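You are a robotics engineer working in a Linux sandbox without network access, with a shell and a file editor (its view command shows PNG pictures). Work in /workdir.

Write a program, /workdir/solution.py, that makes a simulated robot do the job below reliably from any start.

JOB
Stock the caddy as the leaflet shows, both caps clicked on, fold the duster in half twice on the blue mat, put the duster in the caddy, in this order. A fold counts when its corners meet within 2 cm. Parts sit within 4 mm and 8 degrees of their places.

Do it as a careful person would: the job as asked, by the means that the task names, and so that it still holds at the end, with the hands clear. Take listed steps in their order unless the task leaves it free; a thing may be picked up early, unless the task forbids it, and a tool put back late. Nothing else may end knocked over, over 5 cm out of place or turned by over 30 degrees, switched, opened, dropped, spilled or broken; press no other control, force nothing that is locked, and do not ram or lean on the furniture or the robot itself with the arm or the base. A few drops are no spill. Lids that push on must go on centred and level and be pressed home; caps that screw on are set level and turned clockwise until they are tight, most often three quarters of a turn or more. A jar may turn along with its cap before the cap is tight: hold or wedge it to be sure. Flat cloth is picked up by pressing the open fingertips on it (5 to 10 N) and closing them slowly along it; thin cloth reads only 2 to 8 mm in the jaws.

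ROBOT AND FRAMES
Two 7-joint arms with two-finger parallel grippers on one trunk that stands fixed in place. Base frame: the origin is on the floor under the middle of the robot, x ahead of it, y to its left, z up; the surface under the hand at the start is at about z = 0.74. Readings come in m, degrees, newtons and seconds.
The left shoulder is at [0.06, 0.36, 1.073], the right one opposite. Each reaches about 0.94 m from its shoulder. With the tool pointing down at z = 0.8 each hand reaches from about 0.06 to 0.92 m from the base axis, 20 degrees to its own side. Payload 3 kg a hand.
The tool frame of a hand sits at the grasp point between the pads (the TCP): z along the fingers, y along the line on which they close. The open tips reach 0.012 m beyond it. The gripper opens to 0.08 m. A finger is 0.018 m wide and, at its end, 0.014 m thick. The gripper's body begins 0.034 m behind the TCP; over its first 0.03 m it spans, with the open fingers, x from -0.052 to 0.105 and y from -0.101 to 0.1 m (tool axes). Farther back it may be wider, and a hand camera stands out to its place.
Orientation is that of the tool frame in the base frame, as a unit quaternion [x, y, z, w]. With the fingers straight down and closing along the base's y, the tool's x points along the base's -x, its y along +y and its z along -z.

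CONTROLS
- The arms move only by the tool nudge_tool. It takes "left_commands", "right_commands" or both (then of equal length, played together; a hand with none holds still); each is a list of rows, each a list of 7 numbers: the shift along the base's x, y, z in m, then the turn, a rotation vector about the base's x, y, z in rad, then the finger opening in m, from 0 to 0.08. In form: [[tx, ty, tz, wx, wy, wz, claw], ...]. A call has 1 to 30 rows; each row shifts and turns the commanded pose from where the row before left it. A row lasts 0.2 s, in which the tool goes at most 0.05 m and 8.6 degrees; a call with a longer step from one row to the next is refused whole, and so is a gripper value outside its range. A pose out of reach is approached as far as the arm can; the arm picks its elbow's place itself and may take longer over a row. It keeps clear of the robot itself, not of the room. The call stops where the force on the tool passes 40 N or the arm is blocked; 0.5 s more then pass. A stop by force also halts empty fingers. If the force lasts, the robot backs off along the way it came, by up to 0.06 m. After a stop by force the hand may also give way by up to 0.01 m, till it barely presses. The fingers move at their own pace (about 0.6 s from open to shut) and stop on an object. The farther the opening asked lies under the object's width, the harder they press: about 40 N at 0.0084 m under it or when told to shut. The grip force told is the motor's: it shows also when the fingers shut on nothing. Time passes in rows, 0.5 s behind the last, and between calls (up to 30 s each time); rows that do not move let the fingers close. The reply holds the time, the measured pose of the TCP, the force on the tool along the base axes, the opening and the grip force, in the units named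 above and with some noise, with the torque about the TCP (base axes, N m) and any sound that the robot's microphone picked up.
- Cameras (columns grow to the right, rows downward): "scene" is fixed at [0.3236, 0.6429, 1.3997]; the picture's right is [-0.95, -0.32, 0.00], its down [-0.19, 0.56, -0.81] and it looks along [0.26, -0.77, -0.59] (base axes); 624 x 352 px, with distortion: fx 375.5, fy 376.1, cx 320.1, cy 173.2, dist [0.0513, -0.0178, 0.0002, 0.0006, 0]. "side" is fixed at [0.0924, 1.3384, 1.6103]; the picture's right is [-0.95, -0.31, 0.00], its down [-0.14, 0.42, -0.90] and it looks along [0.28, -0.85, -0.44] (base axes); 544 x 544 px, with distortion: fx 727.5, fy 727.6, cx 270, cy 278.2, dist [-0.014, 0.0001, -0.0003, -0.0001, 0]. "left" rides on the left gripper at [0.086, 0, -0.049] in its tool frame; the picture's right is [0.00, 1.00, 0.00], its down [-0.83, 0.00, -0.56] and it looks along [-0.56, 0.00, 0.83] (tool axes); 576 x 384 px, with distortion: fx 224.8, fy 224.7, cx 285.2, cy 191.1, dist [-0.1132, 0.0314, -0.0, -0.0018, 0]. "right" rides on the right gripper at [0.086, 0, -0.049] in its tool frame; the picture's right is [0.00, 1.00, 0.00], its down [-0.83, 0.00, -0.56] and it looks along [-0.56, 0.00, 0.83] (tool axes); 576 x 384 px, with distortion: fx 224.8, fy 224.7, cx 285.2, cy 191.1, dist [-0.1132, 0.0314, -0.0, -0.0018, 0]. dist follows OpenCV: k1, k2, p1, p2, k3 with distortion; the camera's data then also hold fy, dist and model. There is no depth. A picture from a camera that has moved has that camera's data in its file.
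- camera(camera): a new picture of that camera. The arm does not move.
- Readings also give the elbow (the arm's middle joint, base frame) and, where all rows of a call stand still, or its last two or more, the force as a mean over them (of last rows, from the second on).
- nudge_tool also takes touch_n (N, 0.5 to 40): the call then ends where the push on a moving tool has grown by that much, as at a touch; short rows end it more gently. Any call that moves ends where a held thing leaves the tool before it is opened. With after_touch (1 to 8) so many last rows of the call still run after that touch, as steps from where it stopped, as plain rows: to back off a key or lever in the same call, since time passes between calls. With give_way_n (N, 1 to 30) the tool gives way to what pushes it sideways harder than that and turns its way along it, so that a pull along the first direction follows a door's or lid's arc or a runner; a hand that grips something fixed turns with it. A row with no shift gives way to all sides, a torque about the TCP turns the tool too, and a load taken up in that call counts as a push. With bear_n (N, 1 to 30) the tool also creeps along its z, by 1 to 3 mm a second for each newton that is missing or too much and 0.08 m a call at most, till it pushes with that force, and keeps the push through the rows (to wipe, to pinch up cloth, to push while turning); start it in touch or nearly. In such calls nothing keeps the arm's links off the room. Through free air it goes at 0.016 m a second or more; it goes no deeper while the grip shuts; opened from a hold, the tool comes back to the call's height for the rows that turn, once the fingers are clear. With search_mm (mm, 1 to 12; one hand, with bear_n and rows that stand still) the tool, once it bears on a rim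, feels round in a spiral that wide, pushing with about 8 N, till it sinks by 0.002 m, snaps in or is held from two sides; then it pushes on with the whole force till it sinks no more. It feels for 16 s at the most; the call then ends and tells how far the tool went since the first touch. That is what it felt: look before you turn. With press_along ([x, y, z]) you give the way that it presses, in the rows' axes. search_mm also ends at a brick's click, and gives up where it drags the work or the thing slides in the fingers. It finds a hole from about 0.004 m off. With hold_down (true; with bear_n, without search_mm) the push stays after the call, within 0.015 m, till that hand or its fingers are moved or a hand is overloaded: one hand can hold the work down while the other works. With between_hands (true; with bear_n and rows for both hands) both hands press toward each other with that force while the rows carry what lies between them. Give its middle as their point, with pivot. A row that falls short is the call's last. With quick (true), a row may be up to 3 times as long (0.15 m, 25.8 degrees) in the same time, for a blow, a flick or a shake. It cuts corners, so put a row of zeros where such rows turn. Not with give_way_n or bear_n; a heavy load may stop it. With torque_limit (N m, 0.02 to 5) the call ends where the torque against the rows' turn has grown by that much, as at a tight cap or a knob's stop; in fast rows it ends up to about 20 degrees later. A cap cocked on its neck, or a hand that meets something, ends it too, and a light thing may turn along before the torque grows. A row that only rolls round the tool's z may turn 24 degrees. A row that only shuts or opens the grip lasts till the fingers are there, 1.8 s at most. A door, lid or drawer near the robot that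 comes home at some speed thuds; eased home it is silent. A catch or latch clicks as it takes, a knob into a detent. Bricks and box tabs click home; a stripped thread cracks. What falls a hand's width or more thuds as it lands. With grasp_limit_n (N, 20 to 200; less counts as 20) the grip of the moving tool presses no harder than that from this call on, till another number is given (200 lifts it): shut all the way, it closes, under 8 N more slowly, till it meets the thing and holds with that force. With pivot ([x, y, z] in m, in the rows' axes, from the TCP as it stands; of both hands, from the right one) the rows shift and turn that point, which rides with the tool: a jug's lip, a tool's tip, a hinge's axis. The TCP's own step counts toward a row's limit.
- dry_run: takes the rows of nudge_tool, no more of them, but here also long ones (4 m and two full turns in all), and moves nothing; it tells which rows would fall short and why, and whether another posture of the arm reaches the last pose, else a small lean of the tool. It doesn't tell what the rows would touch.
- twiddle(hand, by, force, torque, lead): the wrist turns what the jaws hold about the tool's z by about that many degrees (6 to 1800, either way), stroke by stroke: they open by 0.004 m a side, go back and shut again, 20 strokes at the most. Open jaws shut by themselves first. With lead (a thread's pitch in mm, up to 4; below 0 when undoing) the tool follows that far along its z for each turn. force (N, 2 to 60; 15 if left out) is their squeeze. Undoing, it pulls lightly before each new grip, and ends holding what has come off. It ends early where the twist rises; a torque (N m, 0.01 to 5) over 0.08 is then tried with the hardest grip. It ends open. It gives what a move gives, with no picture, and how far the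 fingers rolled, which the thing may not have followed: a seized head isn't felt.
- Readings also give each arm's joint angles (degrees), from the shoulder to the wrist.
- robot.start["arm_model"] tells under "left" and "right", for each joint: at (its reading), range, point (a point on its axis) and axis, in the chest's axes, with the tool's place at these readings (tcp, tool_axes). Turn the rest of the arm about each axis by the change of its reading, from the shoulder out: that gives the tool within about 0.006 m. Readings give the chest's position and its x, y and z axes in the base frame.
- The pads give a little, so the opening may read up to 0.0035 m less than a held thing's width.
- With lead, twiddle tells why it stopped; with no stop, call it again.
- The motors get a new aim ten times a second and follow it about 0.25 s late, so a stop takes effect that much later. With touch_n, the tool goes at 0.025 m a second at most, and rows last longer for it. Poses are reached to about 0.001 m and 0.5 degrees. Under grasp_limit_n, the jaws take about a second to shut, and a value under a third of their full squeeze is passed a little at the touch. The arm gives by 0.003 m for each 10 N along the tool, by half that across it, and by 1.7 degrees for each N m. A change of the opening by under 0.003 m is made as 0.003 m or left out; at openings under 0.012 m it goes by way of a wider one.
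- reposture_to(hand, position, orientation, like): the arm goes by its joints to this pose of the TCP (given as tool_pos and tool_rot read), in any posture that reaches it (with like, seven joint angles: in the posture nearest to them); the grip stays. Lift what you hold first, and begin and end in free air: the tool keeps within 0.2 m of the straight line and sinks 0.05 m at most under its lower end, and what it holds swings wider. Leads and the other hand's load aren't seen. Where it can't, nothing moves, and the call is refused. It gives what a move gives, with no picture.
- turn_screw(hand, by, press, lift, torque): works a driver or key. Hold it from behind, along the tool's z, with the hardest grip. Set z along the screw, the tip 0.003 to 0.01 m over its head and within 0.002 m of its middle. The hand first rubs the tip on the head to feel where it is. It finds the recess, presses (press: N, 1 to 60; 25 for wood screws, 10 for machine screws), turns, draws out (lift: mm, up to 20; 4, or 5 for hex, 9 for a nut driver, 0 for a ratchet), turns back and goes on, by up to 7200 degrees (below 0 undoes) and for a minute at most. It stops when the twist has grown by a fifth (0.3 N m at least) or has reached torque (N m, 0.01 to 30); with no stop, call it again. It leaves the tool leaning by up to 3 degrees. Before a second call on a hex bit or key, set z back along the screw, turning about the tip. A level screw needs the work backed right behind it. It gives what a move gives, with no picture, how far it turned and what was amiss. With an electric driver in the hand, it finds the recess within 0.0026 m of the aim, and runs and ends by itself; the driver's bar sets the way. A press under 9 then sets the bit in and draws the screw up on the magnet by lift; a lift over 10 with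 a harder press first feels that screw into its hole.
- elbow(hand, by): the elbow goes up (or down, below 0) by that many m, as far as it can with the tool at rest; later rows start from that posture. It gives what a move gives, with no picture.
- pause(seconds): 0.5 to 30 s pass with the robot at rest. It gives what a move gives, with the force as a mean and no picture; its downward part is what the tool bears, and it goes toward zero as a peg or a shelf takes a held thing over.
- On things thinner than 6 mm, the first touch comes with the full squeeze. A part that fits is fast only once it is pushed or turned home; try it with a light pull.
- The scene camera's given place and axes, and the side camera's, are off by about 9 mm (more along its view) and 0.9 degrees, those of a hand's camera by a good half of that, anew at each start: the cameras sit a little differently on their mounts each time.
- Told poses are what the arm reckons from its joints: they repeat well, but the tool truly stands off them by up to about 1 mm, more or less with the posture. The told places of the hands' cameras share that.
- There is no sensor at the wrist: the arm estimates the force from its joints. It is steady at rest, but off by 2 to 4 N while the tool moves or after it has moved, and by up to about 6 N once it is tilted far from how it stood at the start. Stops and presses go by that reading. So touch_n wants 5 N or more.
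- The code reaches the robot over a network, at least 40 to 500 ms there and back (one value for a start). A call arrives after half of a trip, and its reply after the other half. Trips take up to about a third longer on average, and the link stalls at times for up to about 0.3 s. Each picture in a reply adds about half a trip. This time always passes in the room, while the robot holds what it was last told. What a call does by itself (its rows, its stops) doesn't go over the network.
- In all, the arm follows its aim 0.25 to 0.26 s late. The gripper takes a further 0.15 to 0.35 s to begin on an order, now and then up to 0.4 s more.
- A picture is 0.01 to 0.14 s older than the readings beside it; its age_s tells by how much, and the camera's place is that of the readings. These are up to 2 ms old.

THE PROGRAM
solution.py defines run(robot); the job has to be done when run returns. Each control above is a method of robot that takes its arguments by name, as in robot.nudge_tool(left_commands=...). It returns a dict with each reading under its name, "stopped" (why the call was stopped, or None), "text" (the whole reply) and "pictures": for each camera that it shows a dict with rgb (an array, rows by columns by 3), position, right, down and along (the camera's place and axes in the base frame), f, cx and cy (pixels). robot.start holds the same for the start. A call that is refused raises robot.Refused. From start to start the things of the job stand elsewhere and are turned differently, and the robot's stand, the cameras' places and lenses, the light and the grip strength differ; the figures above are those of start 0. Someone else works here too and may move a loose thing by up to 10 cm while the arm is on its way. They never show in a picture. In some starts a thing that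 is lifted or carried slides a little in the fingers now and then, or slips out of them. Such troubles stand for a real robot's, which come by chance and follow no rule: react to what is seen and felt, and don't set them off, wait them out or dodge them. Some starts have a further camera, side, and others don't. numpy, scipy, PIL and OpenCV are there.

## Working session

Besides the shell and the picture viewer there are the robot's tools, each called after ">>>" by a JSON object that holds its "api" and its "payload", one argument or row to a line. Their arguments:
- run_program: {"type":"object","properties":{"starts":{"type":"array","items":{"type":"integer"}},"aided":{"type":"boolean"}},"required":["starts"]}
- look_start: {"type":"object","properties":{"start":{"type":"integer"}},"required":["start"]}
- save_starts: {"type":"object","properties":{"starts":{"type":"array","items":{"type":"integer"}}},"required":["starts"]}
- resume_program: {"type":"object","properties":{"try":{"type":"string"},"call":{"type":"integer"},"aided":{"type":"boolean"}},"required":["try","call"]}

Start 0 reads:
clock: 0.0
left_tool_pos: [0.4077, 0.0467, 1.0789]
left_tool_rot: [0.0, 1.0, 0.0, 0.0]
left_wrist_force: [0.0, 0.0, 0.0]
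left_ft_torque: [0.0, 0.0, 0.0]
left_gripper_width: 0.08
left_gripper_force: 0.0
left_joint angles: [35.5, -13.9, 6.2, 132.8, 1.7, 61.1, 40.7]
left_elbow: [0.0578, 0.3512, 1.399]
right_tool_pos: [0.4218, -0.3759, 1.05]
right_tool_rot: [-0.003, 1.0, 0.002, -0.003]
right_wrist_force: [0.0, 0.0, 0.0]
right_ft_torque: [0.0, 0.0, 0.0]
right_gripper_width: 0.08
right_gripper_force: 0.1
right_joint angles: [-2.7, -31.7, 0.0, 152.8, 0.3, 59.2, -3.0]
right_elbow: [-0.0359, -0.3549, 1.3848]
chest position: [-0.0001, 0.0001, 1.0729]
chest axes: [[1.0, 0.0, 0.0], [0.0, 1.0, 0.0], [0.0, 0.0, 1.0]]
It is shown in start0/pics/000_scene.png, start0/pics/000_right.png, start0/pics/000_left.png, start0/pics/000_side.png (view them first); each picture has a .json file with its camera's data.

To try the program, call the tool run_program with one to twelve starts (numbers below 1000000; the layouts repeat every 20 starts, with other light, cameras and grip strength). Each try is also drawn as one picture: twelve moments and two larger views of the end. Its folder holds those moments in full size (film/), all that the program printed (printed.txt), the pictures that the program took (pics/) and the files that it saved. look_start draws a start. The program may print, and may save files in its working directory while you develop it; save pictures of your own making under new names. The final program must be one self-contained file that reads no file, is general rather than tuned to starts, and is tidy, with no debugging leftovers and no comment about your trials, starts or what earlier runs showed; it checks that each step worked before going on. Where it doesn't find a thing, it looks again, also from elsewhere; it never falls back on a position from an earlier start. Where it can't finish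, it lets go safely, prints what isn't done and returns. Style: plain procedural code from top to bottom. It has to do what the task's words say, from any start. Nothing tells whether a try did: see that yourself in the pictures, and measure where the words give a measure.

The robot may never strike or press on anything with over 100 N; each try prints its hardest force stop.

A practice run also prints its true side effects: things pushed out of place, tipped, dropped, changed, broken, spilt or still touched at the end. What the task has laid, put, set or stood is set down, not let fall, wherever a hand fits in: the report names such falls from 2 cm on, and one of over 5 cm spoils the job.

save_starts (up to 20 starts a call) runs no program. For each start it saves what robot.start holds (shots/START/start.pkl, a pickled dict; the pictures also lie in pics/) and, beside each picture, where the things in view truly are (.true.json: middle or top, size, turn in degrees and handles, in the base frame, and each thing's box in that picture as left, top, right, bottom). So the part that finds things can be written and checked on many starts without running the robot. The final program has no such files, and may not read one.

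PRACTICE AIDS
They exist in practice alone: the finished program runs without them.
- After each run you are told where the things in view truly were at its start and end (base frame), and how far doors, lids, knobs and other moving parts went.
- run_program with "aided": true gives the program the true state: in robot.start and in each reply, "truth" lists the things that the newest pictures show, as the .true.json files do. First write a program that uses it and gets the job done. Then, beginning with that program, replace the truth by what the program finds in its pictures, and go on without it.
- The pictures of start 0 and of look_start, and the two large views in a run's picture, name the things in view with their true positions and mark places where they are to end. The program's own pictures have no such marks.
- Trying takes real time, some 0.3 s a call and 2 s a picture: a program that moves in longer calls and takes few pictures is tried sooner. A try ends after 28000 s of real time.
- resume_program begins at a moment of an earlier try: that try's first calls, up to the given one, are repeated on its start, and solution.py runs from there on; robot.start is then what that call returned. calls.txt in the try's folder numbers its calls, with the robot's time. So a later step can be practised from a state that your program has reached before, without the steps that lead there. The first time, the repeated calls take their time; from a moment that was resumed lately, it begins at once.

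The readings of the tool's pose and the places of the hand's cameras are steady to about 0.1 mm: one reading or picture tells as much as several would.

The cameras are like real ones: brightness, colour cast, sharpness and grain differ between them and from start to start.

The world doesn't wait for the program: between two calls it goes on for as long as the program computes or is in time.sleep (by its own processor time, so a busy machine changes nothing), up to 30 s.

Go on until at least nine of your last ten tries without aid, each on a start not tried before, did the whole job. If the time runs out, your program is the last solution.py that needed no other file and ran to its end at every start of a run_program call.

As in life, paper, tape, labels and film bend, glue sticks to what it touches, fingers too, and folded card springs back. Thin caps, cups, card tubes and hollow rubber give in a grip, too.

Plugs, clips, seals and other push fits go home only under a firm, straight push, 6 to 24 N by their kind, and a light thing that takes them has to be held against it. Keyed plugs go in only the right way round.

```bash
cd /workdir; ls -laR . | head -60; cat start0/pics/*.json; nproc; free -g; python3 -V
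```

```text
.:
total 16
drwxr-xr-x  4 agent agent 4096 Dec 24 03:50 .
drwxr-xr-x 22 root  root  4096 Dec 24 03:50 ..
drwxr-xr-x  2 agent agent 4096 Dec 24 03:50 pics
drwxr-xr-x  3 agent agent 4096 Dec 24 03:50 start0

./pics:
total 8
drwxr-xr-x 2 agent agent 4096 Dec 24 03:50 .
drwxr-xr-x 4 agent agent 4096 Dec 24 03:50 ..

./start0:
total 12
drwxr-xr-x 3 agent agent 4096 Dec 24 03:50 .
drwxr-xr-x 4 agent agent 4096 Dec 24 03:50 ..
drwxr-xr-x 2 agent agent 4096 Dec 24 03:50 pics

./start0/pics:
total 1408
drwxr-xr-x 2 agent agent   4096 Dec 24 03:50 .
drwxr-xr-x 3 agent agent   4096 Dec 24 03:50 ..
-rw-r--r-- 1 agent agent    271 Jan  1  1970 000_left.json
-rw-r--r-- 1 agent agent 292204 Jan  1  1970 000_left.png
-rw-r--r-- 1 agent agent    273 Jan  1  1970 000_right.json
-rw-r--r-- 1 agent agent 334436 Jan  1  1970 000_right.png
-rw-r--r-- 1 agent agent    277 Jan  1  1970 000_scene.json
-rw-r--r-- 1 agent agent 327147 Jan  1  1970 000_scene.png
-rw-r--r-- 1 agent agent    278 Jan  1  1970 000_side.json
-rw-r--r-- 1 agent agent 457736 Jan  1  1970 000_side.png
{"position": [0.3222, 0.0465, 1.1277], "right": [0.0001, 1.0, -0.0003], "down": [0.827, 0.0001, 0.5622], "along": [0.5622, -0.0003, -0.827], "f": 224.8, "cx": 285.2, "cy": 191.1, "fy": 224.7, "dist": [-0.1132, 0.0314, -0.0, -0.0018, 0], "model": "radial", "age_s": 0.016}{"position": [0.3365, -0.3764, 1.0992], "right": [-0.0034, 1.0, 0.0028], "down": [0.8296, 0.0012, 0.5584], "along": [0.5584, 0.0042, -0.8296], "f": 224.8, "cx": 285.2, "cy": 191.1, "fy": 224.7, "dist": [-0.1132, 0.0314, -0.0, -0.0018, 0], "model": "radial", "age_s": 0.027}{"position": [0.3236, 0.6429, 1.3997], "right": [-0.9476, -0.3194, 0.0], "down": [-0.1873, 0.5559, -0.8099], "along": [0.2586, -0.7674, -0.5866], "f": 375.5, "cx": 320.1, "cy": 173.2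, "fy": 376.1, "dist": [0.0513, -0.0178, 0.0002, 0.0006, 0], "model": "radial", "age_s": 0.028}{"position": [0.0924, 1.3384, 1.6103], "right": [-0.9502, -0.3117, 0.0], "down": [-0.1375, 0.4189, -0.8975], "along": [0.2798, -0.8528, -0.4409], "f": 727.5, "cx": 270.0, "cy": 278.2, "fy": 727.6, "dist": [-0.014, 0.0001, -0.0003, -0.0001, 0], "model": "radial", "age_s": 0.023}2
               total        used        free      shared  buff/cache   available
Mem:               3           0           3           0           0           3
Swap:              0           0           0
Python 3.13.15
```

View /workdir/start0/pics/000_scene.png

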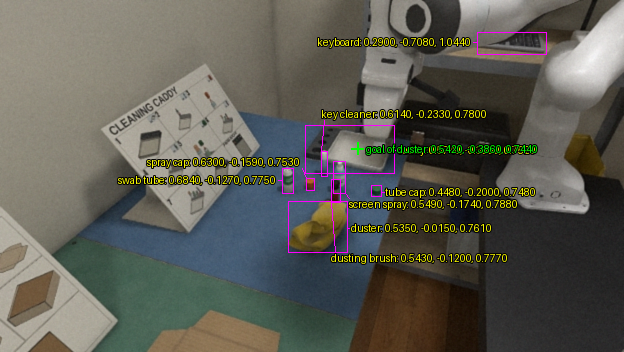

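View /workdir/start0/pics/000_right.png

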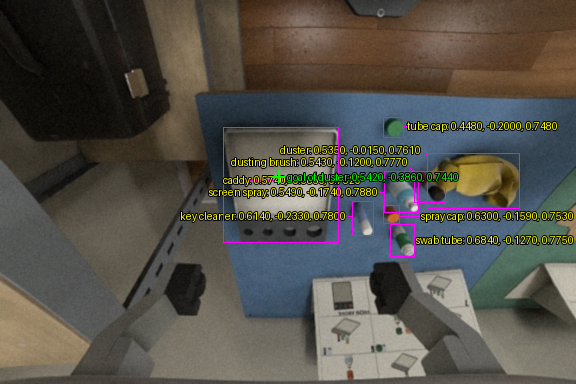

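View /workdir/start0/pics/000_left.png

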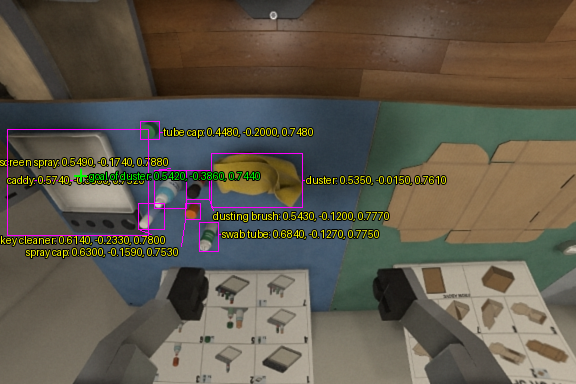

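View /workdir/start0/pics/000_side.png

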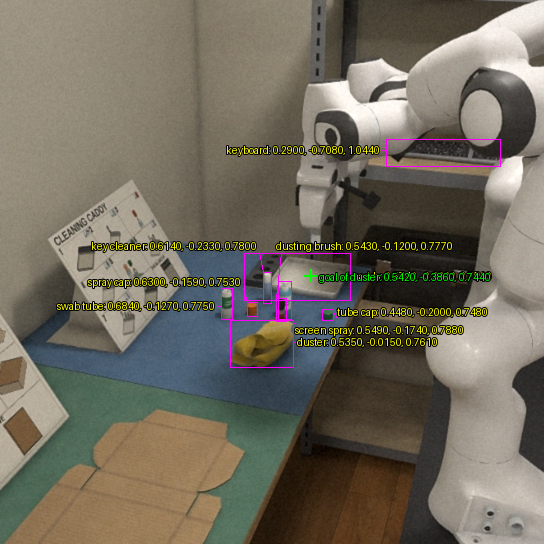

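>>> {"api": "save_starts", "payload": {
  "starts": [0,1,2,3,4,5,6,7,8,9,10,11,12,13,14,15,16,17,18,19]
}}

```text
shots/0: start.pkl, pics/000_scene.true.json, pics/000_right.true.json, pics/000_left.true.json, pics/000_side.true.json
shots/1: start.pkl, pics/000_scene.true.json, pics/000_right.true.json, pics/000_left.true.json, pics/000_side.true.json
shots/2: start.pkl, pics/000_scene.true.json, pics/000_right.true.json, pics/000_left.true.json, pics/000_side.true.json
shots/3: start.pkl, pics/000_scene.true.json, pics/000_right.true.json, pics/000_left.true.json, pics/000_side.true.json
shots/4: start.pkl, pics/000_scene.true.json, pics/000_right.true.json, pics/000_left.true.json, pics/000_side.true.json
shots/5: start.pkl, pics/000_scene.true.json, pics/000_right.true.json, pics/000_left.true.json, pics/000_side.true.json
shots/6: start.pkl, pics/000_scene.true.json, pics/000_right.true.json, pics/000_left.true.json, pics/000_side.true.json
shots/7: start.pkl, pics/000_scene.true.json, pics/000_right.true.json, pics/000_left.true.json, pics/000_side.true.json
shots/8: start.pkl, pics/000_scene.true.json, pics/000_right.true.json, pics/000_left.true.json, pics/000_side.true.json
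shots/9: start.pkl, pics/000_scene.true.json, pics/000_right.true.json, pics/000_left.true.json, pics/000_side.true.json
shots/10: start.pkl, pics/000_scene.true.json, pics/000_right.true.json, pics/000_left.true.json, pics/000_side.true.json
shots/11: start.pkl, pics/000_scene.true.json, pics/000_right.true.json, pics/000_left.true.json, pics/000_side.true.json
shots/12: start.pkl, pics/000_scene.true.json, pics/000_right.true.json, pics/000_left.true.json, pics/000_side.true.json
shots/13: start.pkl, pics/000_scene.true.json, pics/000_right.true.json, pics/000_left.true.json, pics/000_side.true.json
shots/14: start.pkl, pics/000_scene.true.json, pics/000_right.true.json, pics/000_left.true.json, pics/000_side.true.json
shots/15: start.pkl, pics/000_scene.true.json, pics/000_right.true.json, pics/000_left.true.json, pics/000_side.true.json
shots/16: start.pkl, pics/000_scene.true.json, pics/000_right.true.json, pics/000_left.true.json, pics/000_side.true.json
shots/17: start.pkl, pics/000_scene.true.json, pics/000_right.true.json, pics/000_left.true.json, pics/000_side.true.json
shots/18: start.pkl, pics/000_scene.true.json, pics/000_right.true.json, pics/000_left.true.json, pics/000_side.true.json
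shots/19: start.pkl, pics/000_scene.true.json, pics/000_right.true.json, pics/000_left.true.json, pics/000_side.true.json
```

```bash
cd /workdir; ls shots/0 shots/0/pics; cat shots/0/pics/000_scene.true.json; echo; cat shots/0/pics/000_right.true.json; echo; python3 -c "
import pickle
d=pickle.load(open('shots/0/start.pkl','rb'))
for k,v in d.items():
    if k=='pictures':
        for c,p in v.items(): print(c,{a:(b if a!='rgb' else b.shape) for a,b in p.items()})
    else: print(k,':',v)
"; pip list 2>/dev/null
```

```text
shots/0:
pics
start.pkl

shots/0/pics:
000_left.json
000_left.png
000_left.true.json
000_right.json
000_right.png
000_right.true.json
000_scene.json
000_scene.png
000_scene.true.json
000_side.json
000_side.png
000_side.true.json
{"time_s": 0.0, "things": [{"name": "screen spray", "centre": [0.549, -0.174, 0.788], "size": [0.032, 0.032, 0.096], "yaw": -157.0, "tilt": 0, "foot_top_z": [0.74, 0.836], "box": [333, 161, 345, 193]}, {"name": "swab tube", "centre": [0.684, -0.127, 0.775], "size": [0.026, 0.026, 0.071], "yaw": -128.0, "tilt": 0, "foot_top_z": [0.74, 0.811], "box": [282, 168, 293, 193]}, {"name": "dusting brush", "centre": [0.543, -0.12, 0.777], "size": [0.024, 0.024, 0.075], "yaw": 13.0, "tilt": 0, "foot_top_z": [0.74, 0.815], "box": [331, 179, 340, 202]}, {"name": "key cleaner", "centre": [0.614, -0.233, 0.78], "size": [0.018, 0.018, 0.08], "yaw": -129.0, "tilt": 0, "foot_top_z": [0.74, 0.82], "box": [321, 151, 327, 176]}, {"name": "spray cap", "centre": [0.63, -0.159, 0.753], "size": [0.025, 0.025, 0.026], "yaw": -90.0, "tilt": 0, "foot_top_z": [0.74, 0.766], "box": [306, 178, 314, 190]}, {"name": "tube cap", "centre": [0.448, -0.2, 0.748], "size": [0.027, 0.027, 0.017], "yaw": 142.0, "tilt": 0, "foot_top_z": [0.74, 0.757], "box": [371,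 185, 381, 196]}, {"name": "duster", "centre": [0.535, -0.015, 0.761], "corners": [[0.604, 0.065, 0.741], [0.52, 0.063, 0.761], [0.501, -0.079, 0.779], [0.554, -0.106, 0.741]], "top_z": 0.801, "own_corners": [[0.499, -0.024, 0.741], [0.554, -0.106, 0.741], [0.501, -0.079, 0.779], [0.604, 0.065, 0.741]], "lies_open": 0.18, "box": [288, 201, 347, 252]}, {"name": "blue mat", "top": [0.747, -0.157, 0.74], "size": [0.717, 0.692], "yaw": -90.0}, {"name": "caddy", "top": [0.542, -0.386, 0.744], "size": [0.178, 0.178], "yaw": -90.0}, {"name": "caddy", "centre": [0.574, -0.386, 0.752], "size": [0.184, 0.248, 0.024], "yaw": -90.0, "tilt": 0, "foot_top_z": [0.74, 0.764], "box": [305, 125, 394, 173]}, {"name": "keyboard", "centre": [0.29, -0.708, 1.044], "size": [0.44, 0.135, 0.026], "yaw": -180.0, "tilt": 0, "foot_top_z": [1.031, 1.057], "box": [477, 32, 546, 54]}]}
{"time_s": 0.0, "things": [{"name": "screen spray", "centre": [0.549, -0.174, 0.788], "size": [0.032, 0.032, 0.096], "yaw": -157.0, "tilt": 0, "foot_top_z": [0.74, 0.836], "box": [384, 171, 418, 212]}, {"name": "swab tube", "centre": [0.684, -0.127, 0.775], "size": [0.026, 0.026, 0.071], "yaw": -128.0, "tilt": 0, "foot_top_z": [0.74, 0.811], "box": [390, 224, 414, 256]}, {"name": "dusting brush", "centre": [0.543, -0.12, 0.777], "size": [0.024, 0.024, 0.075], "yaw": 13.0, "tilt": 0, "foot_top_z": [0.74, 0.815], "box": [414, 171, 445, 202]}, {"name": "key cleaner", "centre": [0.614, -0.233, 0.78], "size": [0.018, 0.018, 0.08], "yaw": -129.0, "tilt": 0, "foot_top_z": [0.74, 0.82], "box": [352, 201, 373, 235]}, {"name": "spray cap", "centre": [0.63, -0.159, 0.753], "size": [0.025, 0.025, 0.026], "yaw": -90.0, "tilt": 0, "foot_top_z": [0.74, 0.766], "box": [383, 205, 399, 223]}, {"name": "tube cap", "centre": [0.448, -0.2,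 0.748], "size": [0.027, 0.027, 0.017], "yaw": 142.0, "tilt": 0, "foot_top_z": [0.74, 0.757], "box": [383, 117, 403, 137]}, {"name": "duster", "centre": [0.535, -0.015, 0.761], "corners": [[0.604, 0.065, 0.741], [0.52, 0.063, 0.761], [0.501, -0.079, 0.779], [0.554, -0.106, 0.741]], "top_z": 0.801, "own_corners": [[0.499, -0.024, 0.741], [0.554, -0.106, 0.741], [0.501, -0.079, 0.779], [0.604, 0.065, 0.741]], "lies_open": 0.18, "box": [427, 153, 519, 208]}, {"name": "blue mat", "top": [0.747, -0.157, 0.74], "size": [0.717, 0.692], "yaw": -90.0}, {"name": "caddy", "top": [0.542, -0.386, 0.744], "size": [0.178, 0.178], "yaw": -90.0}, {"name": "caddy", "centre": [0.574, -0.386, 0.752], "size": [0.184, 0.248, 0.024], "yaw": -90.0, "tilt": 0, "foot_top_z": [0.74, 0.764], "box": [223, 127, 338, 242]}, {"name": "keyboard", "centre": [0.29, -0.708, 1.044], "size": [0.44, 0.135, 0.026], "yaw": -180.0, "tilt": 0, "foot_top_z": [1.031, 1.057]}]}
stopped : None
text : clock: 0.0
left_tool_pos: [0.4077, 0.0467, 1.0789]
left_tool_rot: [0.0, 1.0, 0.0, 0.0]
left_wrist_force: [0.0, 0.0, 0.0]
left_ft_torque: [0.0, 0.0, 0.0]
left_gripper_width: 0.08
left_gripper_force: 0.0
left_joint angles: [35.5, -13.9, 6.2, 132.8, 1.7, 61.1, 40.7]
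left_elbow: [0.0578, 0.3512, 1.399]
right_tool_pos: [0.4218, -0.3759, 1.05]
right_tool_rot: [-0.003, 1.0, 0.002, -0.003]
right_wrist_force: [0.0, 0.0, 0.0]
right_ft_torque: [0.0, 0.0, 0.0]
right_gripper_width: 0.08
right_gripper_force: 0.1
right_joint angles: [-2.7, -31.7, 0.0, 152.8, 0.3, 59.2, -3.0]
right_elbow: [-0.0359, -0.3549, 1.3848]
chest position: [-0.0001, 0.0001, 1.0729]
chest axes: [[1.0, 0.0, 0.0], [0.0, 1.0, 0.0], [0.0, 0.0, 1.0]]
clock : 0.0
left_tool_pos : [0.4077, 0.0467, 1.0789]
left_tool_rot : [0.0, 1.0, 0.0, 0.0]
left_wrist_force : [0.0, 0.0, 0.0]
left_ft_torque : [0.0, 0.0, 0.0]
left_gripper_width : 0.08
left_gripper_force : 0.0
left_joint angles : [35.5, -13.9, 6.2, 132.8, 1.7, 61.1, 40.7]
left_elbow : [0.0578, 0.3512, 1.399]
right_tool_pos : [0.4218, -0.3759, 1.05]
right_tool_rot : [-0.003, 1.0, 0.002, -0.003]
right_wrist_force : [0.0, 0.0, 0.0]
right_ft_torque : [0.0, 0.0, 0.0]
right_gripper_width : 0.08
right_gripper_force : 0.1
right_joint angles : [-2.7, -31.7, 0.0, 152.8, 0.3, 59.2, -3.0]
right_elbow : [-0.0359, -0.3549, 1.3848]
chest position : [-0.0001, 0.0001, 1.0729]
chest axes : [[1.0, 0.0, 0.0], [0.0, 1.0, 0.0], [0.0, 0.0, 1.0]]
scene {'position': array([0.3236, 0.6429, 1.3997]), 'right': array([-0.9476, -0.3194,  0.    ]), 'down': array([-0.1873,  0.5559, -0.8099]), 'along': array([ 0.2586, -0.7674, -0.5866]), 'f': 375.5, 'cx': 320.1, 'cy': 173.2, 'fy': 376.1, 'dist': array([ 0.0513, -0.0178,  0.0002,  0.0006,  0.    ]), 'model': 'radial', 'age_s': 0.028, 'rgb': (352, 624, 3)}
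right {'position': array([ 0.3365, -0.3764,  1.0992]), 'right': array([-0.0034,  1.    ,  0.0028]), 'down': array([0.8296, 0.0012, 0.5584]), 'along': array([ 0.5584,  0.0042, -0.8296]), 'f': 224.8, 'cx': 285.2, 'cy': 191.1, 'fy': 224.7, 'dist': array([-0.1132,  0.0314, -0.    , -0.0018,  0.    ]), 'model': 'radial', 'age_s': 0.027, 'rgb': (384, 576, 3)}
left {'position': array([0.3222, 0.0465, 1.1277]), 'right': array([ 1.e-04,  1.e+00, -3.e-04]), 'down': array([8.270e-01, 1.000e-04, 5.622e-01]), 'along': array([ 5.622e-01, -3.000e-04, -8.270e-01]), 'f': 224.8, 'cx': 285.2, 'cy': 191.1, 'fy': 224.7, 'dist': array([-0.1132,  0.0314, -0.    , -0.0018,  0.    ]), 'model': 'radial', 'age_s': 0.016, 'rgb': (384, 576, 3)}
side {'position': array([0.0924, 1.3384, 1.6103]), 'right': array([-0.9502, -0.3117,  0.    ]), 'down': array([-0.1375,  0.4189, -0.8975]), 'along': array([ 0.2798, -0.8528, -0.4409]), 'f': 727.5, 'cx': 270.0, 'cy': 278.2, 'fy': 727.6, 'dist': array([-0.014 ,  0.0001, -0.0003, -0.0001,  0.    ]), 'model': 'radial', 'age_s': 0.023, 'rgb': (544, 544, 3)}
arm_model : {'left': {'at': [35.45, -13.95, 6.21, 132.8, 1.7, 61.13, 40.7], 'range': [[-164.0, 164.0], [-99.0, 99.0], [-164.0, 164.0], [6.0, 174.0], [-164.0, 164.0], [-33.0, 179.0], [-209.0, 119.0]], 'point': [[0.06, 0.36, 0.0], [0.06, 0.36, 0.0], [-0.0021, 0.4042, 0.3067], [0.0576, 0.3507, 0.3265], [0.3413, 0.1039, 0.213], [0.3413, 0.1039, 0.213], [0.408, 0.0466, 0.1059]], 'axis': [[0.0, 0.0, -1.0], [0.58, 0.8146, 0.0], [0.1964, -0.1398, -0.9705], [0.6622, 0.7489, 0.0261], [-0.6641, 0.5703, 0.4835], [0.6515, 0.7586, 0.0001], [0.0005, -0.0005, 1.0]], 'slides': [False, False, False, False, False, False, False], 'tcp': [0.4079, 0.0467, 0.0059], 'tool_axes': [[-1.0, -0.0007, 0.0005], [-0.0007, 1.0, 0.0005], [-0.0005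, 0.0005, -1.0]]}, 'right': {'at': [-2.66, -31.72, 0.04, 152.84, 0.26, 59.18, -3.01], 'range': [[-164.0, 164.0], [-99.0, 99.0], [-164.0, 164.0], [6.0, 174.0], [-164.0, 164.0], [-33.0, 179.0], [-209.0, 119.0]], 'point': [[0.06, -0.36, 0.0], [0.06, -0.36, 0.0], [-0.1059, -0.3523, 0.2688], [-0.0358, -0.3555, 0.3122], [0.3351, -0.3725, 0.1843], [0.3351, -0.3725, 0.1843], [0.4225, -0.3764, 0.0769]], 'axis': [[0.0, 0.0, 1.0], [0.0465, 0.9989, 0.0], [-0.5251, 0.0244, 0.8507], [0.0458, 0.999, -0.0004], [0.8552, -0.0394, -0.5169], [0.0482, 0.9988, 0.0035], [-0.0051, 0.0038, -1.0]], 'slides': [False, False, False, False, False, False, False], 'tcp': [0.422, -0.376, -0.0231], 'tool_axes': [[-1.0, -0.0044, 0.0051], [-0.0044, 1.0, 0.0038], [-0.0051, 0.0038, -1.0]]}}
```

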